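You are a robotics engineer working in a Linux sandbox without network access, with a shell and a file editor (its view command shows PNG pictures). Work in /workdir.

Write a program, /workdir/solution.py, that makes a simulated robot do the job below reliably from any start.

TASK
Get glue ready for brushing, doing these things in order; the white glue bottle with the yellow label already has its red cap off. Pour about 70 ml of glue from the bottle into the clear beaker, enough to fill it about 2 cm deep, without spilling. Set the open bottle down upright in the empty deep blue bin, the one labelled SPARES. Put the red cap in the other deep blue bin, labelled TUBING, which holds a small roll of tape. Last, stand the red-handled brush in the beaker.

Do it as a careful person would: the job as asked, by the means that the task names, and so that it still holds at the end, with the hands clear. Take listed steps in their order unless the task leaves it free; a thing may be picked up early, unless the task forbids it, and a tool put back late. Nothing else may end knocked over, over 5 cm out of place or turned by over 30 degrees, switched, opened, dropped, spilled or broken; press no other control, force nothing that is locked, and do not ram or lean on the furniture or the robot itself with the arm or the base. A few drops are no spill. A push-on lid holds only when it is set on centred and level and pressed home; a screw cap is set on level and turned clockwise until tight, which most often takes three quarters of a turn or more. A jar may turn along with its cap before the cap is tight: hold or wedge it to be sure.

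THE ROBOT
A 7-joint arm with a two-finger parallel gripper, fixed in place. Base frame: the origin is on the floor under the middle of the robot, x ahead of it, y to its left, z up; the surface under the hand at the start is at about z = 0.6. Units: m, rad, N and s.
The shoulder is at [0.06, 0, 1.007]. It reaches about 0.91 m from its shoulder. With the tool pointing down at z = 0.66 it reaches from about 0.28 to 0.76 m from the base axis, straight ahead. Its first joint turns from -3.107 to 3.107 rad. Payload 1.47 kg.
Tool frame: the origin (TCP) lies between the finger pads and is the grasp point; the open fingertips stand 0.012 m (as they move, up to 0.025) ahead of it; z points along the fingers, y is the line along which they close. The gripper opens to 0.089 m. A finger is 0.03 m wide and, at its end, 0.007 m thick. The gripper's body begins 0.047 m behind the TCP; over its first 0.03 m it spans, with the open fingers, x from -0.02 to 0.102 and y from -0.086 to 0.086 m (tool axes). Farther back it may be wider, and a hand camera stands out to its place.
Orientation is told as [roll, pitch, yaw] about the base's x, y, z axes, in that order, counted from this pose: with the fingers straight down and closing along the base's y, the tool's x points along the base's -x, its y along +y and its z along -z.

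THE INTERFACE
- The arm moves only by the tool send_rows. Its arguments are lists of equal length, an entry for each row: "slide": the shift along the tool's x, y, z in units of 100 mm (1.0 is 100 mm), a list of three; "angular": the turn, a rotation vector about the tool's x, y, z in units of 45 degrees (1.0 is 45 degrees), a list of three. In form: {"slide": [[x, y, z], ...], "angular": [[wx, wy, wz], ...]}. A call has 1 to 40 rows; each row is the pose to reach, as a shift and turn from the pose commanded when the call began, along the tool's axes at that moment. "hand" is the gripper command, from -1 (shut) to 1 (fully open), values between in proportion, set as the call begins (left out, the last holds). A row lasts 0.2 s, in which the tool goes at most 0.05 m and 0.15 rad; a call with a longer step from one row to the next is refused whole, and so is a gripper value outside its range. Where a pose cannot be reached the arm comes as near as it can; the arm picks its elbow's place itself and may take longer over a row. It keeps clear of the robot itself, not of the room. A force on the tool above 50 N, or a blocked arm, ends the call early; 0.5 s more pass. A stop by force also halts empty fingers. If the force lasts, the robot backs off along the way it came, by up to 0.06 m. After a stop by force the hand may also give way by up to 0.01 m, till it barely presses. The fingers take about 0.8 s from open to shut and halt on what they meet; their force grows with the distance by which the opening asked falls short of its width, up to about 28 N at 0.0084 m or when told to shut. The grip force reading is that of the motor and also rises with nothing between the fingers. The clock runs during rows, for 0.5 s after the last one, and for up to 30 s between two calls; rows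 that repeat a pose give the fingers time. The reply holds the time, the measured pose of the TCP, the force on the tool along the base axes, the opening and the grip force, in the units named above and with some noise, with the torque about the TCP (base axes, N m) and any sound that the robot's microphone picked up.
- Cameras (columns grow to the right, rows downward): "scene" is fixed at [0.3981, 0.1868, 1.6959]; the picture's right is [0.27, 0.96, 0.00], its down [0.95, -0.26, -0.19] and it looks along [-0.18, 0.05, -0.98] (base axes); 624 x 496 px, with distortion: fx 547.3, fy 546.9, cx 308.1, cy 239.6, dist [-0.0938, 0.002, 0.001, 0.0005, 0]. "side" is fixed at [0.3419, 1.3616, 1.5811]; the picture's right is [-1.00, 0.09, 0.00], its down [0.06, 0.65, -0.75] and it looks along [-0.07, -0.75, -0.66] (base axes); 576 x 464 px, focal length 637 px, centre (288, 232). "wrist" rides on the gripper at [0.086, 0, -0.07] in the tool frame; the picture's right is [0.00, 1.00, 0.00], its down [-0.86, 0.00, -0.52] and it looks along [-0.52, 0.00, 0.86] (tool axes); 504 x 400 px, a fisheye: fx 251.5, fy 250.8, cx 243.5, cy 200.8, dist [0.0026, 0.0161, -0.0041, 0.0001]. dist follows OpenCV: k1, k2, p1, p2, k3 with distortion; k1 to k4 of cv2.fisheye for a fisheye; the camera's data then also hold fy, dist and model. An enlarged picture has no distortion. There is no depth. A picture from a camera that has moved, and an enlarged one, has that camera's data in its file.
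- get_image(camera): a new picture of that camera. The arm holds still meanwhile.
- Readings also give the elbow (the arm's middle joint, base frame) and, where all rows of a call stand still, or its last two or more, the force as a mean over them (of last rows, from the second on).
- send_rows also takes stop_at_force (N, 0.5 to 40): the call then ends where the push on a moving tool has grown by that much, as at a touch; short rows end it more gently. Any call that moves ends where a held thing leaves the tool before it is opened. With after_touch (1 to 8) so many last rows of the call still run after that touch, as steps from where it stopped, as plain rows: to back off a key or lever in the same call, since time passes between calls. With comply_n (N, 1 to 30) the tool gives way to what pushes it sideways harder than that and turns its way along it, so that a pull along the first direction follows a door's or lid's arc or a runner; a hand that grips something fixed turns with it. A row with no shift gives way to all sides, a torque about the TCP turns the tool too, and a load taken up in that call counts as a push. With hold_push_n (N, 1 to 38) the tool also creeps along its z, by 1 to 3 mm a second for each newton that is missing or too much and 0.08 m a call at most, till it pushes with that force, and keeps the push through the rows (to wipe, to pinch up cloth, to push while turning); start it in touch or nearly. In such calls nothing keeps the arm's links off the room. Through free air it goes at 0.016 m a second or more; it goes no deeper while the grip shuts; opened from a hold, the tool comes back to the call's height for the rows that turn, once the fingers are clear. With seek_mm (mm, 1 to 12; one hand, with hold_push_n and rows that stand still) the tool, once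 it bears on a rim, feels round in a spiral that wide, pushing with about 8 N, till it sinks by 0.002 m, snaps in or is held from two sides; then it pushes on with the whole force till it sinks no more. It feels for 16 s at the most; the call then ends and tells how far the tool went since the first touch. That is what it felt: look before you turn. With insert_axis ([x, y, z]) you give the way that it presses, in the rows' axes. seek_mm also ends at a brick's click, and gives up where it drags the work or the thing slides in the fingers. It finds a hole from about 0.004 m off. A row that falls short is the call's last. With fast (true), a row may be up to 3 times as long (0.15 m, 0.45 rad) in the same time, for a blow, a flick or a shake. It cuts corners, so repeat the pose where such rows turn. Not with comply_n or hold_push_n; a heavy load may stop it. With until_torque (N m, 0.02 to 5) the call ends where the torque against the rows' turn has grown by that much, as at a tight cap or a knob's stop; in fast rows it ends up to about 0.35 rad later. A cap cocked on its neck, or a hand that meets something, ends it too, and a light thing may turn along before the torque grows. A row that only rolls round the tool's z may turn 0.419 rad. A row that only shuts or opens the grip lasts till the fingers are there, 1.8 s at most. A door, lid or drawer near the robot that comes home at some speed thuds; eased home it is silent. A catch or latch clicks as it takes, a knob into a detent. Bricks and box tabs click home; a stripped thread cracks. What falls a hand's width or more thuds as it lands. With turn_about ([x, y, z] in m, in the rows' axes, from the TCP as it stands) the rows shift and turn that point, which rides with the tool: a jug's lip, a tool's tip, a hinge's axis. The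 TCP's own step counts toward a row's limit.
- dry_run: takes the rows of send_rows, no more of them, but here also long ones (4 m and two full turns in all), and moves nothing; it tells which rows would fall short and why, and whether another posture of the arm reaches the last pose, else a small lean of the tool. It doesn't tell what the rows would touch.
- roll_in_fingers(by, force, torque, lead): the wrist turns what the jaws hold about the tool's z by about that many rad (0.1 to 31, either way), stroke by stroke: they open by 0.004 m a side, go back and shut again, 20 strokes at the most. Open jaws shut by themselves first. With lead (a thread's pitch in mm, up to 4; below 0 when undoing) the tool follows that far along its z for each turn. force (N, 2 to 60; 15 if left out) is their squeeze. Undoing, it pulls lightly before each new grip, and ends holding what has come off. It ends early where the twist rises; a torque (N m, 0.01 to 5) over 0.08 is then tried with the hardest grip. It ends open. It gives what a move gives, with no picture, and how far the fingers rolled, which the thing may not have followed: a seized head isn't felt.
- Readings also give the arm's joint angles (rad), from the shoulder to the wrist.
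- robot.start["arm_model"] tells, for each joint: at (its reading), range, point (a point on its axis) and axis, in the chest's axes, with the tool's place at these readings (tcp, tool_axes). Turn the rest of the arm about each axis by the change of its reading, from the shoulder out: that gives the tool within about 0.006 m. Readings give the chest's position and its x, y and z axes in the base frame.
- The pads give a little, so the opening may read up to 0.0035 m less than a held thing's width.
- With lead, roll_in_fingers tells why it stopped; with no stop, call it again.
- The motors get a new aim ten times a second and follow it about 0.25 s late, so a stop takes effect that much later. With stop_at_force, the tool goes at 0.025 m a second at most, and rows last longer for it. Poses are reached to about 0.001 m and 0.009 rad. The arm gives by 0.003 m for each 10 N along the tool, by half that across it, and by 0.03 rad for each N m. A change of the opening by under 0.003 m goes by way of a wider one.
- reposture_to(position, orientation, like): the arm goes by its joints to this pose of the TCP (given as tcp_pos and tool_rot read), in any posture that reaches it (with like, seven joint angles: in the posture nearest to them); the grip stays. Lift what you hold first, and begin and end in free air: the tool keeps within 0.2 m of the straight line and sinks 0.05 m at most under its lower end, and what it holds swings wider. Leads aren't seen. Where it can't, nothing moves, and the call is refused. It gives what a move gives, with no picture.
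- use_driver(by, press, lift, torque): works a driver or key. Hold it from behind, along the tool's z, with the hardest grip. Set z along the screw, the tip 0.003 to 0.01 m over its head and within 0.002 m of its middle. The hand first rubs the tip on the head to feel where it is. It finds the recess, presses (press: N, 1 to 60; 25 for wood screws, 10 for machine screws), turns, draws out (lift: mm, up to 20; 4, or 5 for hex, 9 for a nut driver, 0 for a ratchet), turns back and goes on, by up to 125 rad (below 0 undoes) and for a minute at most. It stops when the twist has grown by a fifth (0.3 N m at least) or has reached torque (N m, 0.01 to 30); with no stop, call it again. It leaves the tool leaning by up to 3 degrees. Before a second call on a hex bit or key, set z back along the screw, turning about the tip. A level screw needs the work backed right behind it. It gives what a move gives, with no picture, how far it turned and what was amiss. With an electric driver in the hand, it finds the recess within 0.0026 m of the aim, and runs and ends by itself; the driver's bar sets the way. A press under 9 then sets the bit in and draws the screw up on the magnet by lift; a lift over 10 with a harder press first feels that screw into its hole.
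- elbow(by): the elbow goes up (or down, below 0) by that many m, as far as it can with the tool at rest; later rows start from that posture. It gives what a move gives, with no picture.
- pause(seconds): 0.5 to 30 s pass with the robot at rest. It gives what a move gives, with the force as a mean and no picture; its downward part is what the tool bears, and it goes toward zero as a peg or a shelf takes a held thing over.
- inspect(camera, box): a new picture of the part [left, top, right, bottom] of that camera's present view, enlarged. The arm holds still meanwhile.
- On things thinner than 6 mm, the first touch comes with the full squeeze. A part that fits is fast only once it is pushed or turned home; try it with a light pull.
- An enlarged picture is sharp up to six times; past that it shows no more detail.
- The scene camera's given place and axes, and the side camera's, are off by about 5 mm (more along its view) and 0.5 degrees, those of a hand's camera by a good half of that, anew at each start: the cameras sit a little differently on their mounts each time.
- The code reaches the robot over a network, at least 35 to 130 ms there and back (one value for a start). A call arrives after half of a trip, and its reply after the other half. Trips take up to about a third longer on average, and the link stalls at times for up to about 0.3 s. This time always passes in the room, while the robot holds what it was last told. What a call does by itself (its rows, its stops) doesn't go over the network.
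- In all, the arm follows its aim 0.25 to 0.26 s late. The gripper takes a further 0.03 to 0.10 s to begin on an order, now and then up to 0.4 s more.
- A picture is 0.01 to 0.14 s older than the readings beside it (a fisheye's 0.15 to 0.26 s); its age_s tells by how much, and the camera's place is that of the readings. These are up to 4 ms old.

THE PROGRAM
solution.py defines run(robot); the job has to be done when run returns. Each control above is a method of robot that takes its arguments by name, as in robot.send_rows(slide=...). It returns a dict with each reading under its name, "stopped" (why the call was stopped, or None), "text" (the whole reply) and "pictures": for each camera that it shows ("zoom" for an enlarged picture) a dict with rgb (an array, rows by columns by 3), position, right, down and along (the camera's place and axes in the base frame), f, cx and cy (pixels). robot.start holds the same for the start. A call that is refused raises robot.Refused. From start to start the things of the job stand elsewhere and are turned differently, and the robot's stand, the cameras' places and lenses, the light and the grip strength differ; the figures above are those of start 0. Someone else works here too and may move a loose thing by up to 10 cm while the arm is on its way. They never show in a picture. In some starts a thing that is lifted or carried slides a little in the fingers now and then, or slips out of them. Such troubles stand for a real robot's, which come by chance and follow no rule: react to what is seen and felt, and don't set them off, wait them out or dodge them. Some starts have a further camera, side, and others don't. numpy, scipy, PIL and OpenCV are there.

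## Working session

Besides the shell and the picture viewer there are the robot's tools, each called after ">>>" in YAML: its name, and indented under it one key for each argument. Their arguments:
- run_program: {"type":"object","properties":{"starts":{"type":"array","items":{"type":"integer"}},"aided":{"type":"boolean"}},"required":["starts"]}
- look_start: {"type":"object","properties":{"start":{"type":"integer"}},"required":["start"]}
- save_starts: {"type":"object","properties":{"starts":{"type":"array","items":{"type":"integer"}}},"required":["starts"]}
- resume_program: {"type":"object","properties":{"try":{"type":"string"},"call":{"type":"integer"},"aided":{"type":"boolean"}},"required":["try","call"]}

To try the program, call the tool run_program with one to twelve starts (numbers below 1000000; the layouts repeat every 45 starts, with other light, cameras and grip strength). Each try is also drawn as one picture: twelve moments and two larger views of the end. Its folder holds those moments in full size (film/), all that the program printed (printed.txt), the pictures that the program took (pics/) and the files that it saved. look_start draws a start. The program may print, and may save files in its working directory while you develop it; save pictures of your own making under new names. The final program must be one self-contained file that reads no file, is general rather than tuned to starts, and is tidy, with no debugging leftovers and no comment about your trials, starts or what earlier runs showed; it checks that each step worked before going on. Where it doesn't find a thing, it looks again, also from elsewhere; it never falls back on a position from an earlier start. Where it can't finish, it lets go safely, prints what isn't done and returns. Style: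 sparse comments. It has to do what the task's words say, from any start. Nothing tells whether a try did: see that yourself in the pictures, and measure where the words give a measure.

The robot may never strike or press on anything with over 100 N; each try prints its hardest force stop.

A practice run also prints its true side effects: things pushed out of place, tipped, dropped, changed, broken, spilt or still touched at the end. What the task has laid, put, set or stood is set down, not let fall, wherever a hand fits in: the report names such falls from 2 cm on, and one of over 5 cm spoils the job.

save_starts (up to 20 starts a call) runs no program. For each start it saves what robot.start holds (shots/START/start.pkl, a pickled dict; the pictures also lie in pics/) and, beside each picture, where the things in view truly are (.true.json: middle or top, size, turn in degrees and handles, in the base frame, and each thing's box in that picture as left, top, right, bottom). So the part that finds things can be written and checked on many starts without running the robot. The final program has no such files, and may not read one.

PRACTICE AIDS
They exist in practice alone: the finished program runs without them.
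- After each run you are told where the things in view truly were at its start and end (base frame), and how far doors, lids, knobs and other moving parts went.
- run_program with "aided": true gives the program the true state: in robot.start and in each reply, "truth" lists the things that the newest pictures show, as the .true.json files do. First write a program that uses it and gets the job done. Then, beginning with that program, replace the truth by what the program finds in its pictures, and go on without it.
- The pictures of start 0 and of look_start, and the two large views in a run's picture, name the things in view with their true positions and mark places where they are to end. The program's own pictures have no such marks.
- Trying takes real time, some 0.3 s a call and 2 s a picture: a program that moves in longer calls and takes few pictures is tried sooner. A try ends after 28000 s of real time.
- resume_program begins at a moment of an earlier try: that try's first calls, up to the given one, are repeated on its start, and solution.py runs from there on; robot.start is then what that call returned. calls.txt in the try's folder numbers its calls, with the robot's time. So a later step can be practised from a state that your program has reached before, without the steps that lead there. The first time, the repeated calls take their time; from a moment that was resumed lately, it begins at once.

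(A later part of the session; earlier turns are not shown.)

```bash
cd /workdir; cat src/p2_see.py
```

```text
def ramp(value, zero, one):
    return np.clip((value - zero) / (one - zero), 0, 1)


def colour_cast(picture):
    red, green, blue = np.log(picture["rgb"].reshape(-1, 3) + 8.0).T
    neutral = (np.abs(red - green) < 0.25) & (np.abs(blue - green) < 0.25) & (green > 4.2)
    return np.median((red - green)[neutral]), np.median((blue - green)[neutral])


def edge_directions(image):
    """Cosine and sine of twice the direction of the edges, fading where they are no stronger than the grain."""
    dx, dy = (cv2.Sobel(image, cv2.CV_32F, *order) / 8 for order in ((1, 0), (0, 1)))
    xx, yy, xy = (cv2.GaussianBlur((a * b).mean(2), (0, 0), 0.8) for a, b in ((dx, dx), (dy, dy), (dx, dy)))
    total = xx + yy + 4 * np.percentile(xx + yy, 35) + 1.5e-4
    return (yy - xx) / total, -2 * xy / total


class View:
    """A picture as colour layers that are sampled at points in space; hidden points give NaN."""

    def __init__(self, picture, cast):
        self.position = np.asarray(picture["position"])
        self.axes = np.array([picture[key] for key in ("right", "down", "along")])
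        self.focal = np.array([picture["f"], picture.get("fy", picture["f"])])
        self.centre = np.array([picture["cx"], picture["cy"]])
        self.dist = picture.get("dist")
        self.fisheye = picture.get("model") == "fisheye"
        log = np.log(cv2.GaussianBlur(picture["rgb"].astype(np.float32), (0, 0), 0.6) + 8)
        grey = log.mean(2)
        warm = log[..., 0] - log[..., 1] - cast[0]
        cool = log[..., 2] - log[..., 1] - cast[1]
        blue = ramp(-warm, 0.03, 0.1) * ramp(cool, 0.12, 0.24) * ramp(cool + 1.2 * warm, 0.36, 0.26)
        reddish = ramp(cool - 0.15 * warm, 0.12, 0.04) * ramp(cool + 0.3 * np.minimum(warm, 0.8), -0.14, -0.05)
        layers = {"grey": grey, "blue": blue,
                  "rim": grey - 0.5 * (1 - blue) * np.maximum(grey - 3.8, 0) * 2,
                  "red": ramp(warm, 0.25, 0.6) * reddish, "pink": ramp(warm, 0.07, 0.25) * reddish,
                  "violet": ramp(cool, 0.3, 0.45) * ramp(cool + 1.2 * warm, 0.35, 0.5) * ramp(warm, 0.4, 0.3),
                  "yellow": ramp(-cool, 0.25, 0.5) * ramp(warm, 0.4, 0.3),
                  "white": ramp(np.abs(warm), 0.25, 0.15) * ramp(cool, 0.24, 0.14) * ramp(cool, -0.35, -0.25),
                  "wood": ramp(-cool, 0.06, 0.14) * ramp(warm, 0.35, 0.25)}
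        layers["edge_cos"], layers["edge_sin"] = edge_directions(log)
        self.layers = {name: layer.astype(np.float32) for name, layer in layers.items()}
        self.size = np.array(grey.shape[::-1])
        if self.fisheye:
            rows, columns = np.indices(grey.shape)
            self._blank(np.hypot(columns - self.centre[0], rows - self.centre[1]) > 1.05 * self.focal[0])

    def _blank(self, mask):
        for layer in self.layers.values():
            layer[mask] = np.nan

    def hide(self, solids):
        """Blanks what lies behind convex solids, each given by its corner points."""
        mask = np.zeros(self.size[::-1], np.uint8)
        for corners in solids:
            ahead = corners[(corners - self.position) @ self.axes[2] > 0.005]
            if len(ahead) > 2:
                pixels = np.clip(self.project(ahead), -5000, 5000).round().astype(np.int32)
                cv2.fillConvexPoly(mask, cv2.convexHull(pixels), 1)
        self._blank(cv2.dilate(mask, np.ones((9, 9), np.uint8)) > 0)

    def project(self, points):
        local = (points - self.position) @ self.axes.T
        depth = local[..., 2]
        off_axis = np.hypot(local[..., 0], local[..., 1]) + 1e-9
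        if self.fisheye:
            angle = np.arctan2(off_axis, depth)
            radius = angle * np.polyval([*self.dist[::-1], 1.0], angle * angle)
        else:
            radius = off_axis / np.maximum(depth, 1e-3)
            if self.dist is not None:
                radius = radius * np.polyval([self.dist[1], self.dist[0], 1.0], np.minimum(radius * radius, 1.5))
        return local[..., :2] * (radius / off_axis)[..., None] * self.focal + self.centre

    def sample(self, layer, points):
        return self._read(layer, self.project(points))

    def _read(self, layer, pixels):
        count = pixels.size // 2
        rows = np.resize(pixels.astype(np.float32), (count // 1024 + 1, 1024, 2))
        values = cv2.remap(self.layers[layer], rows, None, cv2.INTER_LINEAR, borderValue=np.nan)
        return values.ravel()[:count].reshape(pixels.shape[:-1])

    def follows(self, curves):
        """How well the picture's edges follow each piece of the curves, from -1 to 1."""
        pixels = self.project(curves)
        middles, steps = (pixels[..., 1:, :] + pixels[..., :-1, :]) / 2, np.diff(pixels, axis=-2)
        dx, dy = steps[..., 0], steps[..., 1]
        return ((self._read("edge_cos", middles) * (dx * dx - dy * dy) + self._read("edge_sin", middles) * 2 * dx * dy)
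                / (dx * dx + dy * dy + 1e-9))

    def facing(self, places):
        away = self.position[:2] - places[:, :2]
        return np.column_stack([places[:, :2], np.arctan2(away[:, 1], away[:, 0]), places[:, 3:]])

    def share(self, points):
        return np.isfinite(self.sample("grey", points)).mean(-1)

    def pixel_size(self, point):
        return np.linalg.norm(point - self.position) / self.focal[0]


def at(places, points):
    """Points of a thing's own frame at each of the places: x, y, yaw and, if given, height over the table."""
    x, y, yaw, *lift = places.T[..., None]
    cos, sin = np.cos(yaw), np.sin(yaw)
    return np.stack([x + cos * points[:, 0] - sin * points[:, 1], y + sin * points[:, 0] + cos * points[:, 1],
                     TABLE_Z + points[:, 2] + sum(lift, 0 * x)], -1)


def seen_mean(values, least=0.6):
    """Mean over the visible probes; it fades where fewer than the share `least` are visible."""
    visible = np.isfinite(values).sum(-1)
    return np.nansum(values, -1) / np.maximum(visible, least * values.shape[-1])


def line_contrast(view, layer, points, across):
    """How much brighter lines are than their two sides, and half the difference between the sides."""
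    middle, left, right = (view.sample(layer, points + side * across) for side in (0, -1, 1))
    return middle - (left + right) / 2, np.abs(left - right) / 2


def arc(radius, z, count, half_angle=np.pi, middle=0.0):
    """A polygon whose sides touch the circle."""
    return radius / np.cos(half_angle / count) * heading(middle + np.linspace(-half_angle, half_angle, count + 1)) + UP * z


def second(pair):
    return pair[1]


def climb(score, place, steps, rounds=4):
    """Best place near the given one, on ever finer grids."""
    offsets = grid(*[step * np.arange(-2, 3) if step else [0.0] for step in np.append(steps, [0])[:len(place)]])
    for shrink in 0.5 ** np.arange(rounds):
        places = place + shrink * offsets
        scores = score(places)
        place = places[scores >= scores.max() - 1e-3].mean(0)
    return place, float(scores.max())


def find(score, places, steps, count=1, rough=None):
    """The best place and its score, refined from the most promising of the places."""
    starts = best_of(rough or score, places, count, 0.006) if len(places) else []
    return max((climb(score, start, steps, 3) for start in starts), key=second, default=(None, 0.0))


def best_of(score, places, count=1, apart=0.03):
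    """The highest scoring places that lie apart from each other."""
    scores = np.concatenate([score(part) for part in np.array_split(places, len(places) // 4000 + 1)])
    found = []
    while len(found) < count and np.isfinite(scores).any():
        found.append(places[np.nanargmax(scores)])
        scores[np.linalg.norm(places[:, :2] - found[-1][:2], axis=1) < apart] = np.nan
    return found


def coloured(view, layer, places, z):
    return places[view.sample(layer, at(places, UP[None] * z))[:, 0] > 0.4]


def turned(places, step):
    yaws = np.radians(np.arange(0, 360, step))
    return np.column_stack([np.repeat(places[:, :2], len(yaws), 0), np.tile(yaws, len(places))])


def sideways(view, points):
    """Two axes square to the line of sight to each point."""
    sight = points - view.position
    sight /= np.linalg.norm(sight, axis=-1, keepdims=True)
    first = np.cross(view.axes[1], sight)
    first /= np.linalg.norm(first, axis=-1, keepdims=True)
    return np.stack([first, np.cross(sight, first)], -2)


def find_cap(view, area):
    def around(places, layer, probes):
        middles = at(places, UP[None] * CAP_H / 2)
        return view.sample(layer, middles + probes[:, :2] @ sideways(view, middles[:, 0]))

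    def score(places):
        blur = view.pixel_size(at(places, np.zeros((1, 3))).mean((0, 1)))
        inside = around(places, "red", np.vstack([circle(0.003, 0, 4), circle(0.007, 0, 12)]))
        outside = around(places, "pink", np.vstack([circle(radius + 1.5 * blur, 0, 32) for radius in (0.019, 0.026)]))
        return seen_mean(inside, 1.0) - 6 * seen_mean(outside)

    place, quality = find(score, coloured(view, "red", area(0.003), CAP_H / 2), (0.002, 0.002, 0))
    disc = grid(*[np.arange(-0.028, 0.0285, 0.001)] * 2, [CAP_H / 2])
    disc = disc[np.hypot(disc[:, 0], disc[:, 1]) < 0.028]
    for _ in range(2 if quality > 0.3 else 0):
        weight = np.nan_to_num(view.sample("red", at(place[None], disc))[0])
        place[:2] += weight @ disc[:, :2] / max(weight.sum(), 1)
    return place, quality


def brush_score(view, locate):
    """How well the picture shows the brush, where locate(points) takes points of its frame into space."""
    along = np.linspace(-0.076, 0.01, 16)

    def edges(margin):
        return np.vstack([np.column_stack([along, side * (brush_half_width(along) + margin), 0.008 + 0 * along])
                          for side in (-1, 1)])

    inside = np.vstack([edges(-0.003), grid(along, [0.0], [0.008]), grid([0.0105], [-0.01, -0.004, 0.004, 0.01], [0.01])])
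    outside = np.vstack([edges(0.004), grid([-0.087], [-0.004, 0, 0.004], [0.007]),
                         grid([0.0165], [-0.012, -0.004, 0.004, 0.012], [0.011])])
    bristles, beside = (view.sample("grey", locate(grid([0.048, 0.062, 0.076], [-y, y], [0.008]))) for y in (0.01, 0.032))
    red = seen_mean(view.sample("pink", locate(inside)), 0.7) - seen_mean(view.sample("red", locate(outside)))
    return red + 0.2 * seen_mean(2 * ramp(beside - bristles, 0.1, 0.5) - 1)


def find_brush(view, area):
    places = turned(area(0.005), 6)
    places = places[view.sample("pink", at(places, grid([-0.065, -0.04, 0.0], [0.0], [0.008]))).sum(-1) > 1.5]
    return find(lambda part: brush_score(view, lambda points: at(part, points)), places, (0.002, 0.002, 0.04))


def flanks(view, places, radius, low, high, count):
    """How well the edges follow the two sides of upright cylinders, and how far the view shows them at all."""
    sides = [np.linspace((0.1 * radius, side * radius, low), (0.1 * radius, side * radius, high), count + 1)
             for side in (-1, 1)]
    slant = (np.linalg.norm(view.position[:2] - places[:, :2], axis=1) - radius) / np.abs(view.position[2] - TABLE_Z)
    return seen_mean(np.hstack([view.follows(at(places, side)) for side in sides])), ramp(slant, 0.1, 0.3)


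def find_bottle(view, area):
    band = np.vstack([arc(BOTTLE_R, z, 4, 0.9) for z in (0.03, 0.045, 0.06, 0.076)])
    shoulder, hole = circle(0.019, 0.108, 12), circle(0.005, BOTTLE_H, 6)

    def score(places):
        places = view.facing(places)
        sides, slant = flanks(view, places, BOTTLE_R, 0.02, 0.095, 5)
        mouth = seen_mean(view.follows(at(places, arc(NECK_R - 0.001, BOTTLE_H, 16))))
        top = seen_mean(view.follows(at(places, arc(BOTTLE_R, 0.1, 20))))
        label = seen_mean(view.sample("yellow", at(places, band)), 0.5)
        white = seen_mean(view.sample("white", at(places, np.vstack([shoulder, hole]))))
        outer, inner = (seen_mean(view.sample("grey", at(places, probes)), 0.01) for probes in (shoulder, hole))
        shape = 0.4 * mouth + 0.6 * (1 - slant) * top + slant * (0.2 * sides + 0.4 * label)
        return white * shape * ramp(outer - inner, -0.2, 0.15)

    return find(score, coloured(view, "white", area(0.0025), 0.108), (0.001, 0.001, 0), 4)


def find_beaker(view, area, least=0.5):
    def rim(places, count=14):
        return seen_mean(view.follows(at(places, arc(BEAKER_R - 0.0005, BEAKER_H - 0.001, count))), least)

    def darkness(places):
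        ring = at(places, circle(BEAKER_R - 0.001, BEAKER_H - 0.001, 48))
        across = np.cross(np.roll(ring, 1, 1) - np.roll(ring, -1, 1), ring - view.position)
        across *= max(0.003, 1.7 * view.pixel_size(ring.mean((0, 1)))) / np.linalg.norm(across, axis=-1, keepdims=True)
        peak, step = line_contrast(view, "grey", ring, across)
        return seen_mean(np.tanh(np.maximum(-peak - 0.7 * step, 0) / 0.1), least)

    def score(places):
        return 0.5 * rim(places, 48) + 0.5 * darkness(places)

    return find(score, area(0.003), (0.001, 0.001, 0), 12, rim if least > 0.3 else None)


def bin_outline(margin, step):
    """Points round a bin (its low front toward +x) at the height of the walls' tops, and the way across them."""
    x, y = BIN_L / 2 + margin, BIN_W / 2 + margin
    walls = [((-x + 0.008, y, BIN_H), (x - 0.003, y, BIN_H), (0, 1, 0)),
             ((-x + 0.008, -y, BIN_H), (x - 0.003, -y, BIN_H), (0, 1, 0)),
             ((-x, 0.008 - y, BIN_H), (-x, y - 0.008, BIN_H), (1, 0, 0)),
             ((x, 0.015 - y, BIN_FRONT_H), (x, y - 0.015, BIN_FRONT_H), (1, 0, 0))]
    lines = [segment(a, b, step) for a, b, _ in walls]
    return np.vstack(lines), np.vstack([np.tile(wall[2], (len(line), 1)) for wall, line in zip(walls, lines)])


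def find_bins(view, area):
    inner, outer = bin_outline(-0.008, 0.035)[0], bin_outline(0.009, 0.035)[0]
    tops, across = bin_outline(-0.0015, 0.01)

    def solid(places, outline):
        foot = outline * [1, 1, 0] + 0.004 * UP
        return np.fmin(view.sample("blue", at(places, outline)), view.sample("blue", at(places, foot)))

    def bulk(places):
        return seen_mean(solid(places, inner), 0.85) - 0.5 * seen_mean(solid(places, outer))

    def edges(places):
        points = at(places, tops)
        spread = max(0.003, 1.6 * view.pixel_size(points.mean((0, 1))))
        peak, step = line_contrast(view, "rim", points, spread * (at(places, across) - at(places, np.zeros((1, 3)))))
        return seen_mean(np.tanh(np.maximum(peak - 0.5 * step, 0) / 0.12) * view.sample("blue", points), 0.85)

    places = coloured(view, "blue", coloured(view, "blue", area(0.01), 0.004), 0.07)
    found = []
    for rough in best_of(bulk, turned(places, 6), 3, 0.1) if len(places) else []:
        rough = climb(bulk, rough, (0.005, 0.005, 0.05), 2)[0]
        steps = np.arange(-0.012, 0.0125, 0.002)
        near = rough + grid(steps, steps, np.radians(np.add.outer([0, 180], np.arange(-6, 6.5, 1.5)).ravel()))
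        place, score = climb(edges, best_of(edges, near)[0], (0.001, 0.001, 0.012), 3)
        found.append((place, min(2 * score, 1.3 * float(bulk(place[None])[0]), 1.0)))
    return sorted(found, key=lambda item: -item[1])[:2]


def find_tape(view, bin_place):
    """The roll's cardboard core, a pale ring on the blue floor of a bin."""
    def score(places):
        core, inside, outside = (view.sample("blue", at(places, circle(radius, TAPE_H, 24)))
                                 for radius in (0.018, 0.011, 0.026))
        return seen_mean(np.fmax(inside, outside) - core, 0.5)

    floor = grid(np.arange(-0.085, 0.086, 0.002), np.arange(-0.042, 0.043, 0.002), [0.0])
    places = at(bin_place[None], floor)[0] * [1, 1, 0]
    return climb(score, best_of(score, places)[0], (0.001, 0.001, 0), 1)


def find_tray(view, area):
    probes = grid(np.linspace(-0.48, 0.48, 21) * TRAY_L, np.linspace(-0.46, 0.46, 11) * TRAY_W, [0.8 * TRAY_H])

    def score(places):
        return 6 * seen_mean(view.sample("violet", at(places, probes)), 1.0)

    places = coloured(view, "violet", area(0.015), 0.8 * TRAY_H)
    if not len(places):
        return None, 0.0
    return climb(score, best_of(score, turned(places, 15))[0], (0.015, 0.015, 0.1))


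def find_table(views, shoulder, bins):
    """The near right corner and heading of the table, from its edges and those of the bench over it."""
    length, width = TABLE_SIZE
    x, y, top = BENCH[0], BENCH[2], BENCH[4] - TABLE_Z
    sides = [((0, 0.01, 0), (0, width, 0), (1, 0, 0)), ((0.01, 0, 0), (length, 0, 0), (0, 1, 0)),
             ((length, 0.01, 0), (length, y - 0.04, 0), (-1, 0, 0)),
             ((x, y, top), (x, y + 0.3, top), (1, 0, 0)), ((x, y, top), (x + 0.2, y, top), (0, 1, 0))]
    lines = [segment(a, b, 0.04) for a, b, _ in sides]
    edge = np.vstack(lines)
    across = np.vstack([np.tile(side[2], (len(line), 1)) for side, line in zip(sides, lines)])
    bench = grid([x + 0.05, x + 0.15], [y + 0.03, y + 0.12, y + 0.25], [top])

    def score(places, spread):
        total = 0.0
        for view in views:
            inside, outside = (view.sample("grey", at(places, edge + side * spread * across)) for side in (1, -1))
            total = total + seen_mean(np.tanh(np.abs(inside - outside) / 0.2), 0.8)
            total = total + 0.3 * seen_mean(view.sample("wood", at(places, bench)))
        return total / len(views)

    middle = np.mean([place[:2] for place in bins], 0)
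    bearing = np.arctan2(*(middle - shoulder[:2])[::-1])
    places = grid(np.arange(-0.3, -0.06, 0.01), np.arange(-0.58, -0.3, 0.01), bearing - np.radians(np.arange(5, 70, 2)))
    places[:, :2] = middle + (turn_z(places[:, 2])[:, :2, :2] @ places[:, :2, None])[..., 0]
    starts = best_of(lambda part: score(part, 0.012), places, 6, 0.02)
    return max((climb(lambda part: score(part, 0.005), start, (0.005, 0.005, 0.015), 3) for start in starts),
               key=lambda found: found[1])


def slid(grasp, slides):
    """A held thing in the tool frame after a shift along the tool's axes and a turn between the pads."""
    slides = np.atleast_2d(slides)
    return frame(slides[:, :3], turn([0, 1, 0], slides[:, 3])) @ np.linalg.inv(grasp)


def held_bottle_score(view, poses):
    mouth = [arc(radius, BOTTLE_H, 28) for radius in (NECK_R, NECK_R - 0.002)]
    body = [arc(BOTTLE_R, z, 6, 0.6) for z in (0.002, 0.083, 0.1)]
    label, plain = (view.sample("yellow", carry(poses, np.vstack([arc(BOTTLE_R, z, 4, 0.3) for z in heights])))
                    for heights in ((0.03, 0.06, 0.08), (0.088, 0.1)))
    edges = [seen_mean(view.follows(carry(poses, curve))) for curve in mouth + body]
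    return np.dot([0.4, 0.3, 0.1, 0.1, 0.1], edges) + 0.2 * (seen_mean(label) - seen_mean(plain))


def held_brush_score(view, poses):
    def strip(*xs):
        return carry(poses, grid(xs, [-0.003, 0.0, 0.003], [0.01]))

    pink = seen_mean(view.sample("pink", strip(-0.08, -0.076, -0.06, -0.04, -0.02, 0.0, 0.006, 0.01)))
    beyond = seen_mean(view.sample("pink", strip(-0.1, -0.092, -0.087, 0.017, 0.024, 0.035)))
    ferrule, bristles = (seen_mean(view.sample("grey", strip(*xs)), 0.01) for xs in ((0.02, 0.034), (0.055, 0.075)))
    return pink - beyond + 0.2 * np.tanh((ferrule - bristles) / 0.5)


def find_slide(view, tool, name, grasp, last=None):
    """How the held bottle or brush has slid since the last look, and how well the picture bears that out.

    The first look, before lifting, gives the shift that is only due to the camera's seat."""
    look = held_bottle_score if name == "bottle" else held_brush_score
    if last is None:
        last, steps, counts = np.zeros(4), np.array([0.001, 0.001, 0.002, 0.0]), (9, 7, 4, 0)
    elif name == "bottle":
        steps, counts = np.array([0.001, 0.0, 0.002, 0.04]), (12, 0, 6, 6)
    else:
        steps, counts = np.array([0.002, 0.0, 0.002, 0.02]), (2, 0, 2, 15)

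    def score(slides):
        return look(view, tool @ slid(grasp, slides)) - np.linalg.norm((slides - last) * [8, 8, 8, 0.3], axis=1)

    slides = last + steps * grid(*[np.arange(-count, count + 1) for count in counts])
    slide, quality = find(score, slides, steps / 2)
    return (slide if quality > score(last[None])[0] + 0.06 else last), quality
```

```bash
cd /workdir; cat src/p3_plan.py
```

```text
def prism(place, x0, x1, y0, y1, top, radius=0.0):
    """An upright block with rounded corners, given in the frame of a place."""
    middle = carry(standing(place), np.array([[(x0 + x1) / 2, (y0 + y1) / 2, 0.0]]))[0]
    return (*middle[:2], np.cos(place[2]), np.sin(place[2]), (x1 - x0) / 2, (y1 - y0) / 2, radius, top)


def post(place, radius, top):
    return prism((place[0], place[1], 0.0), 0, 0, 0, 0, top, radius)


def prisms_of(name, place):
    if name in BINS:
        x, y, top = BIN_L / 2, BIN_W / 2, TABLE_Z + BIN_H
        return [prism(place, -x, x, y - BIN_WALL, y, top), prism(place, -x, x, -y, BIN_WALL - y, top),
                prism(place, -x, 2 * BIN_WALL - x, -y, y, top),
                prism(place, x - BIN_WALL, x, -y, y, TABLE_Z + BIN_FRONT_H)]
    if name == "brush":
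        return [prism(place, -BRUSH_TIP, BRUSH_TIP, -0.019, 0.019, TABLE_Z + BRUSH_H)]
    if name == "tray":
        return [prism(place, -TRAY_L / 2, TRAY_L / 2, -TRAY_W / 2, TRAY_W / 2, TABLE_Z + TRAY_H, 0.008)]
    sizes = {"bottle": [(BOTTLE_R, 0.112), (NECK_R, BOTTLE_H)], "beaker": [(BEAKER_R, BEAKER_H)],
             "cap": [(CAP_R, CAP_H)], "tape": [(TAPE_R, TAPE_H)]}
    return [post(place, radius, TABLE_Z + height) for radius, height in sizes[name]]


def distances(prisms, centres, radii):
    """Least signed distance from each set of spheres to each prism."""
    def signed(a, b):
        return np.sqrt(np.maximum(a, 0) ** 2 + np.maximum(b, 0) ** 2) + np.minimum(np.maximum(a, b), 0)

    x, y, z = np.ascontiguousarray(np.moveaxis(centres, -1, 0), np.float32)
    radii = np.asarray(radii, np.float32)
    least = []
    for x0, y0, cos, sin, half_x, half_y, radius, top in np.array(prisms, np.float32):
        dx, dy = x - x0, y - y0
        beside = signed(np.abs(cos * dx + sin * dy) - half_x, np.abs(cos * dy - sin * dx) - half_y) - radius
        least.append((signed(beside, z - top) - radii).min(-1))
    return np.stack(least, -1)


def hovering(poses, body):
    """The poses lifted until the body is well over everything on the table."""
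    lowest = (carry(poses, body[:, :3])[..., 2] - body[:, 3]).min(-1)
    lifted = poses.copy()
    lifted[..., 2, 3] += np.maximum(HOVER_Z - lowest, 0)
    return lifted


def descents(poses, body):
    return np.linspace(hovering(poses, body), poses, 5, axis=1)


class Planner:
    """Rates paths of the tool among the things on the table and finds routes above them."""

    def __init__(self, arm, table, places):
        self.arm, self.table = arm, table
        self.furniture = [prism(table, *box) for box in (BENCH, RACK, WALL)]
        self.furniture += [prism((0, 0, 0), *STAND), post(POLE, 0.04, 3.0)]
        self.column = [post(arm.shoulder, 0.085, arm.shoulder[2] + 0.08)]
        self.things = [part for name, place in places.items() for part in prisms_of(name, place)]

    def _hand_gaps(self, obstacles, poses, body):
        bulk = hand_spheres(OPEN_GAP)[hand_spheres(OPEN_GAP)[:, 2] < -0.04]
        over_table = (carry(poses, bulk[:, :3])[..., 2] - bulk[:, 3]).min(-1) - TABLE_Z
        return np.column_stack([distances(obstacles + self.column, carry(poses, body[:, :3]), body[:, 3]), over_table])

    def _arm_gaps(self, obstacles, q, body):
        centres, radii = self.arm.links(q)
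        over_table = (centres[..., 2] - radii).min(-1) - TABLE_Z
        hand = carry(self.arm.forward(q)[0], body[::7, :3])
        to_hand = np.linalg.norm(hand[:, :, None] - centres[:, None, :4], axis=-1) - radii[:4] - body[::7, 3:]
        return np.column_stack([distances(obstacles, centres, radii), over_table, to_hand.min((1, 2)),
                                distances(self.column, centres[:, 5:], radii[5:])])

    def rate(self, paths, body, penalty=0.0):
        """Safe ways along the paths, best first: cost, index of the path and posture at its start."""
        obstacles = self.furniture + self.things
        wrists = paths[..., :3, 3] - 0.247 * paths[..., :3, 2] - self.arm.shoulder
        index = np.flatnonzero(np.linalg.norm(wrists, axis=-1).max(1) < 0.75)
        gaps = self._hand_gaps(obstacles, paths[index, -1], body)
        index = index[gaps.min(1) > 0.004]
        if not len(index):
            return []
        gaps = np.min([self._hand_gaps(obstacles, paths[index, k], body) for k in range(paths.shape[1])], 0)
        cost = np.full(len(paths), np.inf)
        cost[index] = np.where(gaps.min(1) > 0.004, np.exp(-gaps / 0.008).sum(1), np.inf)
        cost += penalty
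        index = np.flatnonzero(np.isfinite(cost))
        if not len(index):
            return []
        first, which = self.arm.postures(paths[index, 0])
        index, q = index[which], first
        cost, strain = cost[index], np.zeros(len(index))
        for k in range(paths.shape[1] if len(index) else 0):
            before = q
            q, error = self.arm.solve(paths[index, k], q, 4)
            gaps, slack = self._arm_gaps(obstacles, q, body), self.arm.slack(q)
            here = 0.5 * np.exp(-gaps / 0.02).sum(1) + np.exp(-slack.clip(0) / 0.08) + np.abs(q - before).max(1) ** 2
            strain = np.maximum(strain, np.where((error < 5e-4) & (slack > 0) & (gaps.min(1) > 0.005), here, np.inf))
        cost = cost + strain + 0.03 * np.abs(first[:, 2])
        return [(cost[k], index[k], first[k]) for k in np.argsort(cost) if np.isfinite(cost[k])]

    def route(self, start, ways, body, upright=None):
        """The best of the rated ways that can be got to, and the postures to pass on the way there.

        `upright` is an axis of the tool frame that has to stay up."""
        obstacles = self.furniture + [prism(self.table, 0, TABLE_SIZE[0], 0, TABLE_SIZE[1], CLUTTER_Z)]

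        def gaps(q):
            tool = self.arm.forward(q)[0]
            tilt = np.arccos((tool[:, 2, :3] @ upright).clip(-1, 1)) if upright is not None else np.zeros(len(q))
            return np.column_stack([self._hand_gaps(obstacles, tool, body), self._arm_gaps(obstacles, q, body),
                                    CARRY_TILT - tilt])

        @lru_cache(maxsize=None)
        def free(a, b):
            along = gaps(segment(nodes[a], nodes[b], 0.07))
            return (along > np.minimum(along[[0, -1]].min(0) - 0.003, 0.02)).all()

        goals = []
        for way in ways[:600]:
            if len(goals) < 30 and all(np.abs(way[2] - other[2]).max() > 0.3 for other in goals):
                goals.append(way)
        if not goals:
            return None, []
        costs, indices, postures = map(np.array, zip(*goals))
        vias = self._vias(self.arm.forward([start, start, start, *postures[:3]])[0])
        nodes = np.vstack([start, postures, vias[gaps(vias).min(1) > 0.025]])
        length = np.linalg.norm(nodes[:, None] - nodes, axis=-1)
        weight = 0.03 + 0.025 * length + 0.004 * length ** 2
        for _ in range(400):
            total, parent = dijkstra(weight, indices=0, return_predecessors=True)
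            chain = [1 + int(np.argmin(total[1:len(costs) + 1] + costs))]
            if not np.isfinite(total[chain[0]]):
                break
            while chain[0]:
                chain.insert(0, parent[chain[0]])
            blocked = next((edge for edge in zip(chain, chain[1:]) if not free(*edge)), None)
            if blocked is None:
                return indices[chain[-1] - 1], nodes[chain[1:]]
            weight[blocked] = np.inf
        return None, []

    def _vias(self, ends, count=70):
        random = np.random.default_rng(0)
        poses = ends[random.integers(len(ends), size=count)]
        poses[:, :3, :3] = turn_z(random.normal(0, 1.2, count)) @ poses[:, :3, :3]
        spots = random.uniform((0.15, 0.1, 0.25), (0.42, 0.4, 0.42), (count, 3))
        poses[:, :3, 3] = carry(standing(self.table), spots)
        return self.arm.postures(poses)[0]


def bottle_grasp(lean):
    """The tool in the bottle's frame, with the camera on the side of its x and the palm clear of the mouth."""
    return frame((-0.008, 0, np.interp(lean, [0.3, 0.55], [0.092, 0.085])), tool_axes(0.0, lean, camera_ahead=True))


def low_grasp(x, axes, gap):
    """The tool with its fingertips just off the table, centred on a point of a flat thing."""
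    tips = grid([-0.015, 0.015], [-gap / 2 - 0.006, gap / 2 + 0.006], [fingertip_z(gap)]) @ axes.T
    contact = (tips[tips[:, 2] < tips[:, 2].min() + 0.012].mean(0) + tips.mean(0)) / 2
    return frame((x - contact[0], -contact[1], 0.002 - tips[:, 2].min()), axes)


def brush_grasps():
    """Grasps that suit standing the brush up, others that only serve to bring it nearer, and their awkwardness."""
    direct = [low_grasp(-0.058, tool_axes(0.0, lean), 0.022) for lean in np.radians([8, 16, 24, 32])]
    options = grid([-0.058, 0.027], [0, np.pi], np.radians([0, -15, 15, -30, 30]), np.radians([0, 15, 30, 45]))
    awkward = [low_grasp(x, tool_axes(side + skew, lean, True), 2 * brush_half_width(x)) for x, side, skew, lean in options]
    return np.array(direct), np.array(awkward), 0.8 * np.abs(options[:, 2]) + 0.2 * options[:, 3] + 0.1 * (options[:, 0] > 0)


def all_round(place, z=TABLE_Z):
    yaws = np.radians(np.arange(0, 360, 10))
    return frame(np.tile([place[0], place[1], z], (len(yaws), 1)), turn_z(yaws))


def bin_spots(place, reach_x, reach_y):
    spots = grid(np.linspace(-reach_x, reach_x, 7), np.linspace(-reach_y, reach_y, 7))
    return standing(place, BIN_FLOOR_Z) @ np.concatenate([all_round(spot, 0.0) for spot in spots])


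# Where the bottle points, how it is rolled about its axis, and how much higher than needed it is held.
POUR_STANCES = grid(np.radians(np.arange(0, 360, 15)), np.radians([0, -35, 35, -70, 70]), [0.0, 0.02, 0.045, 0.075])


def pouring(beaker, stances, tilt):
    """The bottle with its lip over the beaker's middle and its side clear of the rim."""
    azimuth, roll, extra_height = np.atleast_2d(stances).T
    axes = turn_z(azimuth) @ turn([0, 1, 0], tilt)
    height = TABLE_Z + BEAKER_H + (0.03 + 0.033 * np.cos(tilt)) / np.sin(tilt) + extra_height
    lip = [beaker[0], beaker[1], 0] + np.outer(height, UP) - 0.003 * heading(azimuth)
    return frame(lip - axes @ [NECK_R - 0.002, 0, BOTTLE_H], axes @ turn_z(roll))


def pour_paths(beaker, grasp, body):
    paths = np.stack([pouring(beaker, POUR_STANCES, tilt) for tilt in np.radians([40, 52, 64, 76, 88, 99])], 1) @ grasp
    return np.concatenate([hovering(paths[:, :1], body), paths], 1)


def pour_penalties(grasp):
    """A low pour without roll is best, and one in which the hand camera keeps the rim in view."""
    cameras = pouring((0, 0), POUR_STANCES, np.radians(72)) @ grasp @ CAMERA
    x, y, z = np.moveaxis(carry(np.linalg.inv(cameras), circle(BEAKER_R, TABLE_Z + BEAKER_H, 12)), -1, 0)
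    scale = np.arctan2(np.hypot(x, y), z) / np.hypot(x, y)
    unseen = ((np.abs(x * scale) > 0.93) | (np.abs(y * scale) > 0.76)).mean(1)
    return 0.15 * np.abs(POUR_STANCES[:, 1]) + 6 * POUR_STANCES[:, 2] + 0.7 * unseen


def dipped(beaker):
    """The brush on the beaker's bottom, leaning toward the rim, in every direction."""
    poses = []
    for lean in np.radians([-14, 14]):
        axes = turn([0, 1, 0], np.pi / 2 + lean)
        foot = np.array([-0.009 * np.sign(lean), 0, 0.005])
        poses.append(all_round(beaker) @ frame(foot - axes @ [BRUSH_TIP, 0, BRUSH_H / 2], axes))
    return np.concatenate(poses)


def handy_spots(table):
    spots = grid(np.arange(0.12, 0.41, 0.055), np.arange(0.05, 0.34, 0.045), np.radians(np.arange(0, 360, 30)))
    tips = at(spots, np.array([[-BRUSH_TIP, 0, 0], [BRUSH_TIP, 0, 0]]))
    return standing(table) @ np.array([standing(spot, 0.0) for spot in spots[tips[..., 1].min(1) > 0.025]])


def viewpoints(table, x, y, azimuth):
    """Poses from which the hand camera looks at a spot of the table from about the azimuth given."""
    spot = carry(standing(table), np.array([[x, y, 0.0]]))[0]
    poses = []
    for swing, lean in product([0.0, -0.4, 0.4, -0.8, 0.8], [0.0, -0.15]):
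        axes = tool_axes(table[2] + azimuth + swing, lean)
        poses.append(frame(spot - axes @ carry(CAMERA, np.array([[0, -0.06, 0.42]]))[0], axes))
    return np.array(poses)[:, None]


def body_with(name, grasp, opening):
    shape = SHAPES[name]
    return np.vstack([hand_spheres(opening), spheres(carry(np.linalg.inv(grasp), shape[:, :3]), shape[:, 3])])
```

```bash
cd /workdir; cat src/p4_drive.py src/p5_scene.py src/p6_job.py; cat exp/aided.py
```

```text
class Driver:
    """The robot's controls in terms of poses, with its latest readings."""

    def __init__(self, robot):
        self.robot, self.arm = robot, Arm(robot.start)
        self._note(robot.start)

    def _note(self, reply):
        axes = Rotation.from_euler("xyz", reply["tool_rot"]).as_matrix() @ FINGERS_DOWN
        self.pose, self.q, self.gap = frame(reply["tcp_pos"], axes), np.array(reply["joint angles"]), reply["finger_gap"]
        return reply

    def move(self, *poses, step=0.025, spin=0.08, **options):
        """Goes straight through the poses; returns why it ended early, or None."""
        rows = [self.pose]
        for pose in poses:
            last = rows[-1]
            shift, twist = pose[:3, 3] - last[:3, 3], rotation_vector(pose[:3, :3] @ last[:3, :3].T)
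            count = int(max(np.linalg.norm(shift) / step, np.linalg.norm(twist) / spin)) + 1
            rows += [frame(last[:3, 3] + share * shift, turn(twist, share) @ last[:3, :3])
                     for share in np.arange(1, count + 1) / count]
        rows = np.array(rows[1:] + rows[-1:])
        for part in np.array_split(rows, len(rows) // 40 + 1):
            relative = np.linalg.inv(self.pose) @ part
            reply = self._note(self.robot.send_rows(
                slide=(relative[:, :3, 3] / 0.1).tolist(),
                angular=(rotation_vector(relative[:, :3, :3]) / (np.pi / 4)).tolist(), **options))
            if reply["stopped"] or "out of reach" in reply["text"]:
                return reply["stopped"] or "out of reach"
        return None

    def reposture(self, postures):
        """Goes straight in joint space through the postures; returns why it ended early, or None."""
        legs = [np.linspace(a, b, int(np.abs(b - a).max() / 0.6) + 2)[1:] for a, b in zip([self.q, *postures], postures)]
        for q in np.vstack(legs):
            pose = self.arm.forward(q)[0][0]
            angles = Rotation.from_matrix(pose[:3, :3] @ FINGERS_DOWN).as_euler("xyz")
            try:
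                reply = self._note(self.robot.reposture_to(position=pose[:3, 3].tolist(), orientation=angles.tolist(),
                                                           like=q.tolist()))
            except self.robot.Refused as refusal:
                return str(refusal)
            if reply["stopped"] or np.abs(self.q - q).max() > 0.15:
                return reply["stopped"] or "another posture was taken"
        return None

    def grip(self, gap):
        still = [[0.0, 0.0, 0.0]] * 3
        self._note(self.robot.send_rows(slide=still, angular=still, hand=float(np.clip(2 * gap / OPEN_GAP - 1, -1, 1))))

    def load(self, *spans):
        """The mean weight on the tool over pauses of so many seconds."""
        weights = [-self._note(self.robot.pause(seconds=seconds))["mean force"][2] for seconds in spans]
        return float(np.average(weights, weights=spans))

    def picture(self, camera):
        return self.robot.get_image(camera=camera)["pictures"][camera]

def ball(centre, radius):
    return centre + radius * np.vstack([circle(1, 0, 8), circle(0.7, 0.7, 8), circle(0.7, -0.7, 8), UP, -UP])


def camera_view(picture, cast, driver, held=None):
    """The picture with the robot blanked, and with it the corner points `held` of the tool frame."""
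    view, tool = View(picture, cast), driver.pose
    *parts, camera = [part.reshape(-1, 3) for part in hand_parts(round(max(driver.gap, 0.0), 3))]
    solids = [carry(tool, part) for part in (parts if held is None else parts + [held])]
    if np.linalg.norm(view.position - tool[:3, 3]) > 0.2:
        centres, radii = driver.arm.links(driver.q)
        wrist = np.vstack([ball(UP * z, 0.04) for z in (-0.15, -0.25)])
        solids += [carry(tool, camera), carry(tool, wrist), *map(ball, centres[0], radii)]
    view.hide(solids)
    return view

class Job:
    def __init__(self, robot):
        self.driver = Driver(robot)
        self.scene = Scene(self.driver, robot.start["pictures"])
        self.places = self.scene.places
        self.full_weight = None

    def planner(self, without=None):
        places = {name: place for name, place in self.places.items() if name != without}
        return Planner(self.driver.arm, self.scene.table, places)

    def body(self, opening):
        if self.scene.held is None:
            return hand_spheres(opening)
        return body_with(self.scene.held, self.scene.grasp, opening)

    def check(self, stop):
        held = self.scene.held
        if held and self.driver.gap < 0.5 * WIDTHS[held]:
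            self.scene.let_go()
            raise Setback(f"the {held} slipped out of the fingers")
        if stop:
            raise Setback(f"the arm stopped: {stop}")

    def move(self, *poses, **options):
        self.check(self.driver.move(*poses, **options))

    def travel(self, paths, body, target=None, penalty=0.0):
        """Goes to the start of the best path that the arm can get to, and returns its index."""
        touched = target in WIDTHS or self.scene.held == "brush"
        planner = self.planner(target if touched else None)
        upright = self.scene.grasp[2, :3] if self.scene.held == "bottle" else None
        ways = planner.rate(paths, body, penalty)
        for _ in range(4):
            index, postures = planner.route(self.driver.q, ways, body, upright)
            if index is None:
                break
            hitch = self.driver.reposture(postures)
            self.check(None)
            if not hitch:
                return index
            ways = [way for way in ways if np.abs(way[2] - postures[-1]).max() > 0.5]
        raise Setback(f"there is no safe way to the {target or 'viewpoint'}")

    def reach(self, target, paths, opening, penalty=0.0):
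        """Gets over the target on one of paths(body), anew for as long as a look shows that things have moved."""
        for _ in range(6):
            body = self.body(opening)
            index = self.travel(paths(body), body, target, penalty)
            if self.unchanged(target):
                return index, lambda: paths(body)[index]
        raise Setback(f"the {target} keeps moving")

    def unchanged(self, target):
        moved = self.scene.look("wrist")
        if target in THINGS and target not in self.places:
            self.search(target)
        return not moved

    def search(self, *names):
        """Looks from one viewpoint after another until all the things named are found."""
        for x, y, azimuth in VIEWPOINTS:
            self.rise()
            body = self.body(OPEN_GAP if self.scene.held is None else WIDTHS[self.scene.held])
            self.travel(viewpoints(self.scene.table, x, y, azimuth), body)
            self.scene.look("wrist")
            self.scene.look("scene")
            if all(self.scene.is_sure(name) for name in names):
                return
        raise Failure("cannot find the " + " and the ".join(n for n in names if not self.scene.is_sure(n)))

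    def rise(self):
        above = hovering(self.driver.pose, self.body(round(max(self.driver.gap, 0.0), 2)))
        if above[2, 3] > self.driver.pose[2, 3] + 0.015:
            self.move(above)

    def pick(self, name, grasps, opening, penalties):
        def paths(body):
            place = self.places[name]
            poses = standing(place)[None] if name == "brush" else all_round(place)
            return descents((poses[:, None] @ grasps).reshape(-1, 4, 4), body)

        self.driver.grip(opening)
        index, path = self.reach(name, paths, opening, np.resize(penalties, len(paths(hand_spheres(opening)))))
        if name != "bottle":
            self.move(raised(path()[-1], 0.06), stop_at_force=8)
            if not self.unchanged(name):
                raise Setback(f"the {name} has moved")
        goal = path()[-1]
        self.move(raised(goal, min(0.06 if name != "bottle" else 0.1, self.driver.pose[2, 3] - goal[2, 3])))
        self.move(goal, step=0.004, stop_at_force=8)
        if not self.unchanged(name):
            raise Setback(f"the {name} has moved")
        self.driver.grip(0.0)
        if abs(self.driver.gap - WIDTHS[name]) > 0.3 * WIDTHS[name] + 0.002:
            self.driver.grip(opening)
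            raise Setback(f"the fingers missed the {name}")
        self.scene.take(name)
        self.rise()
        self.scene.look("wrist")
        return index % len(grasps)

    def put(self, target, spots, opening, penalty=0.0):
        """Sets the held thing down at the best of spots() and lets go."""
        name = self.scene.held
        _, path = self.reach(target, lambda body: descents(spots() @ self.scene.grasp, body), opening, penalty)
        if target == "beaker":
            self.move(raised(path()[-1], BEAKER_H + 0.015), stop_at_force=4)
            if not self.unchanged(target):
                raise Setback("the beaker has moved")
        goal = path()[-1]
        self.move(raised(goal, self.driver.pose[2, 3] - goal[2, 3]))
        touch = (self.driver.move(raised(goal, 0.012), step=0.005, stop_at_force=4)
                 or self.driver.move(raised(goal, -0.015), step=0.001, stop_at_force=3))
        self.check(None)
        if not touch or self.driver.pose[2, 3] > goal[2, 3] + 0.018:
            raise Setback(f"the {name} did not come down where it should")
        self.scene.look("wrist")
        self.driver.grip(opening)
        self.scene.let_go(set_down=True)
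        self.rise()

    def best_cost(self, paths, body, target, penalty=0.0):
        ways = self.planner(target).rate(paths, body, penalty)
        return ways[0][0] if ways else np.inf

    def put_cost(self, name, grasp, spots, opening, target):
        body = body_with(name, grasp, opening)
        return self.best_cost(descents(spots @ grasp, body), body, target)

    def bottle_spots(self):
        return bin_spots(self.places["spares"], 0.06, 0.03)

    def take_bottle(self):
        if self.scene.held == "bottle":
            return
        grasps = np.array([bottle_grasp(lean) for lean in np.radians([18, 32])])
        penalties = []
        for grasp in grasps:
            body = body_with("bottle", grasp, BOTTLE_RELEASE)
            penalties.append(self.best_cost(pour_paths(self.places["beaker"], grasp, body), body, None, pour_penalties(grasp))
                             + self.put_cost("bottle", grasp, self.bottle_spots(), BOTTLE_RELEASE, None))
        self.pick("bottle", grasps, 0.08, np.array(penalties))

    def pour(self):
        self.take_bottle()
        if self.full_weight is None:
            self.full_weight = self.driver.load(30)
        index, _ = self.reach("beaker", lambda body: pour_paths(self.places["beaker"], self.scene.grasp, body), 0.052,
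                              pour_penalties(self.scene.grasp))

        def tip_to(*tilts):
            self.move(*[pouring(self.places["beaker"], POUR_STANCES[index], np.radians(tilt))[0] @ self.scene.grasp for tilt in tilts],
                      step=0.015, spin=0.04)

        tip_to(40, 52, 60)
        if not self.unchanged("beaker"):
            tip_to(52)
            raise Setback("the beaker has moved")
        tilt, poured = 72.0, 0.0
        tip_to(66, tilt)
        if not self.unchanged("beaker"):
            tip_to(60, 52)
            raise Setback("the beaker has moved")
        tilt = 78
        while poured < POUR_ML - 5 and tilt < 99:
            tilt += np.clip((POUR_ML - poured) / 14, 0.8, 4)
            tip_to(tilt)
            self.driver.load(3)
            poured = (self.full_weight - self.driver.load(14 if poured > 15 else 8)) / NEWTON_PER_ML
            self.scene.look("wrist")
            print(f"{tilt:.1f}:{poured:.0f}", end=" ")
        tip_to(80, 70, 60, 50, 40)
        poured = (self.full_weight - self.driver.load(20)) / NEWTON_PER_ML
        print(f"full {self.full_weight:.3f} poured {poured:.1f}")
        self.scene.look("wrist")
        self.rise()

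    def stow_bottle(self):
        self.take_bottle()
        self.put("spares", self.bottle_spots, BOTTLE_RELEASE)
        self.scene.look("wrist")
        self.scene.look("scene")

    def stow_cap(self):
        def spots():
            return bin_spots(self.places["tubing"], 0.075, 0.036)

        if self.scene.held != "cap":
            leans = np.radians([0, 15, 30])
            grasps = np.array([low_grasp(0.0, tool_axes(0.0, lean, True), 2 * CAP_R) for lean in leans])
            penalties = [self.put_cost("cap", grasp, spots(), CAP_RELEASE, None) for grasp in grasps]
            self.pick("cap", grasps, 0.05, penalties + 0.3 * leans)
        self.put("tubing", spots, CAP_RELEASE)
        self.scene.look("wrist")
        self.scene.look("scene")

    def stand_brush(self):
        def dips():
            return dipped(self.places["beaker"])

        def dip_cost(grasp):
            return self.put_cost("brush", grasp, dips(), BRUSH_RELEASE, "beaker")

        direct, awkward, awkwardness = brush_grasps()
        for _ in range(3):
            costs = np.array([dip_cost(grasp) for grasp in direct]) + 0.3 * np.abs(direct[:, 0, 2] - 0.4)
            fit_to_dip = True
            if self.scene.held != "brush":
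                penalties = np.append(costs, costs.min() + 1.0 + awkwardness)
                fit_to_dip = self.pick("brush", np.concatenate([direct, awkward]), 0.06, penalties) < len(direct)
            if fit_to_dip and np.isfinite(dip_cost(self.scene.grasp)):
                self.put("beaker", dips, BRUSH_RELEASE)
                self.scene.look("wrist")
                self.scene.look("scene")
                return
            spots, hand = handy_spots(self.scene.table), hand_spheres(0.06)
            later = np.full(len(spots), 5.0)
            paths = descents((spots[:, None] @ direct).reshape(-1, 4, 4), hand)
            for cost, index, _ in self.planner().rate(paths, hand, np.tile(costs, len(spots)))[::-1]:
                later[index // len(direct)] = cost
            self.put("table", lambda: spots, 0.06, later)
        raise Setback("the brush cannot be held so that it goes into the beaker")

    def attempt(self, step):
        for _ in range(5):
            try:
                self.rise()
                return step()
            except Setback as setback:
                reason = setback
                print("Trying again:", reason)
        raise Failure(reason)

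    def do(self):
        self.search(*THINGS)
        for step in self.pour, self.stow_bottle, self.stow_cap, self.stand_brush:
            self.attempt(step)


def run(robot):
    Job(robot).do()

import pickle
LOG = []
NAMES = dict(bottle='glue bottle', beaker='lab beaker', cap='glue bottle cap', brush='glue brush')


class Scene:
    def __init__(s, driver, pictures):
        s.driver = driver; s.places = {}; s.held = s.grasp = None; s.done = set()
        truth = driver.robot.start['truth']
        cap = [t for t in truth if t['name'] == NAMES['cap']][0]
        a = np.radians(cap['yaw'] + 180)
        tops = sorted([t for t in truth if 'top' in t], key=lambda t: np.dot(t['top'][:2], [np.cos(a), np.sin(a)]))
        for n, t in zip(('tubing', 'spares'), tops):
            s.places[n] = np.array([*t['top'][:2], np.radians(t['yaw'] - 90)])
        s.use(truth)
        views = [View(pictures[c], colour_cast(pictures[c])) for c in ('scene', 'wrist')]
        s.table = find_table(views, driver.arm.shoulder, [s.places[b] for b in BINS])[0]
        s.places['tray'] = find_tray(views[0], lambda step: carry(standing(s.table, 0), grid(np.arange(0, .6, step), np.arange(0, .62, step), [0.])))[0]
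        LOG.append(dict(kind='start', start={k: v for k, v in driver.robot.start.items() if k != 'pictures'}, table=s.table))
        for c in ('scene', 'wrist'):
            s.record(c, pictures[c], truth)

    def record(s, camera, picture, truth):
        p = dict(picture); p['rgb'] = cv2.imencode('.png', p['rgb'])[1]
        LOG.append(dict(kind='look', camera=camera, picture=p, truth=truth, pose=s.driver.pose, q=s.driver.q, gap=s.driver.gap,
                        held=s.held, grasp=s.grasp, places=dict(s.places)))

    def use(s, truth):
        moved = False
        def put(n, p):
            nonlocal moved
            if n in s.places and np.hypot(*(s.places[n] - p)[:2]) > 0.008:
                moved = True; print('MOVED', n, s.places[n], p, 'look', len([l for l in LOG if l['kind'] == 'look']))
            s.places[n] = p
        for t in truth:
            for n, k in NAMES.items():
                if t['name'] == k and n != s.held and n not in s.done:
                    put(n, np.array([*t['centre'][:2], np.radians(t['yaw'])]))
            if 'top' in t:
                n = min(BINS, key=lambda b: np.hypot(*(s.places[b][:2] - t['top'][:2])))
                put(n, np.array([*t['top'][:2], np.radians(t['yaw'] - 90)]))
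        s.places['tape'] = s.places['tubing'] + 0.06 * heading(s.places['tubing'][2])
        return moved

    def look(s, camera):
        r = s.driver.robot.get_image(camera=camera)
        moved = s.use(r['truth'])
        s.record(camera, r['pictures'][camera], r['truth'])
        if s.held:
            t = [t for t in r['truth'] if t['name'] == NAMES[s.held]]
            if t:
                o = s.driver.pose @ np.linalg.inv(s.grasp)
                c = carry(o, np.array([[0, 0, dict(bottle=.066, cap=.008, brush=.006)[s.held]]]))[0]
                tilt = np.degrees(np.arccos(min(1, o[2, 2])))
                if np.abs(t[0]['centre'] - c).max() > .0025 or abs(tilt - t[0]['tilt']) > 2.5:
                    print('  held', len([l for l in LOG if l['kind'] == 'look']) - 1, s.held, 'off', ((t[0]['centre'] - c) * 1000).round(1), 'tilt', t[0]['tilt'], round(tilt, 1), 'gap', s.driver.gap)
        return moved

    def is_sure(s, n):
        s.count = getattr(s, 'count', 0) + 1
        return n in s.places and s.count > 1

    def take(s, n):
        p = s.places.pop(n); t = s.driver.pose
        if n != 'brush': p = np.array([p[0], p[1], np.arctan2(t[1, 0], t[0, 0])])
        s.held = n; s.grasp = np.linalg.inv(standing(p)) @ t
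        print('took', n, np.degrees(np.arccos(-t[2, 2])).round(), end='; ')

    def let_go(s, set_down=False):
        o = s.driver.pose @ np.linalg.inv(s.grasp)
        if not set_down: print('let go', s.held, set_down, o[:3, 3].round(4))
        if o[2, 2] > .9 or not set_down: s.places[s.held] = np.array([o[0, 3], o[1, 3], np.arctan2(o[1, 0], o[0, 0])])
        else: s.done.add(s.held)
        s.held = None


class Spy:
    def __init__(s, robot): s.r = robot; s.start = robot.start; s.Refused = robot.Refused
    def __getattr__(s, name):
        def call(**k):
            try: o = getattr(s.r, name)(**k)
            except s.Refused as e:
                print('REFUSED', name, e); raise
            if (o.get('stopped') and 'as was asked' not in o['stopped']) or 'out of reach' in o['text'] or 'sound' in o: print('  ', name, o.get('time'), o.get('stopped'), o.get('force'), o.get('sound'))
            LOG.append(dict(kind='call', real=__import__('time').time(), name=name, args=k, reply={a: b for a, b in o.items() if a != 'pictures'}))
            return o
        return call


def run(robot):
    try: Job(Spy(robot)).do()
    finally: pickle.dump(LOG, open('log.pkl', 'wb'))
```

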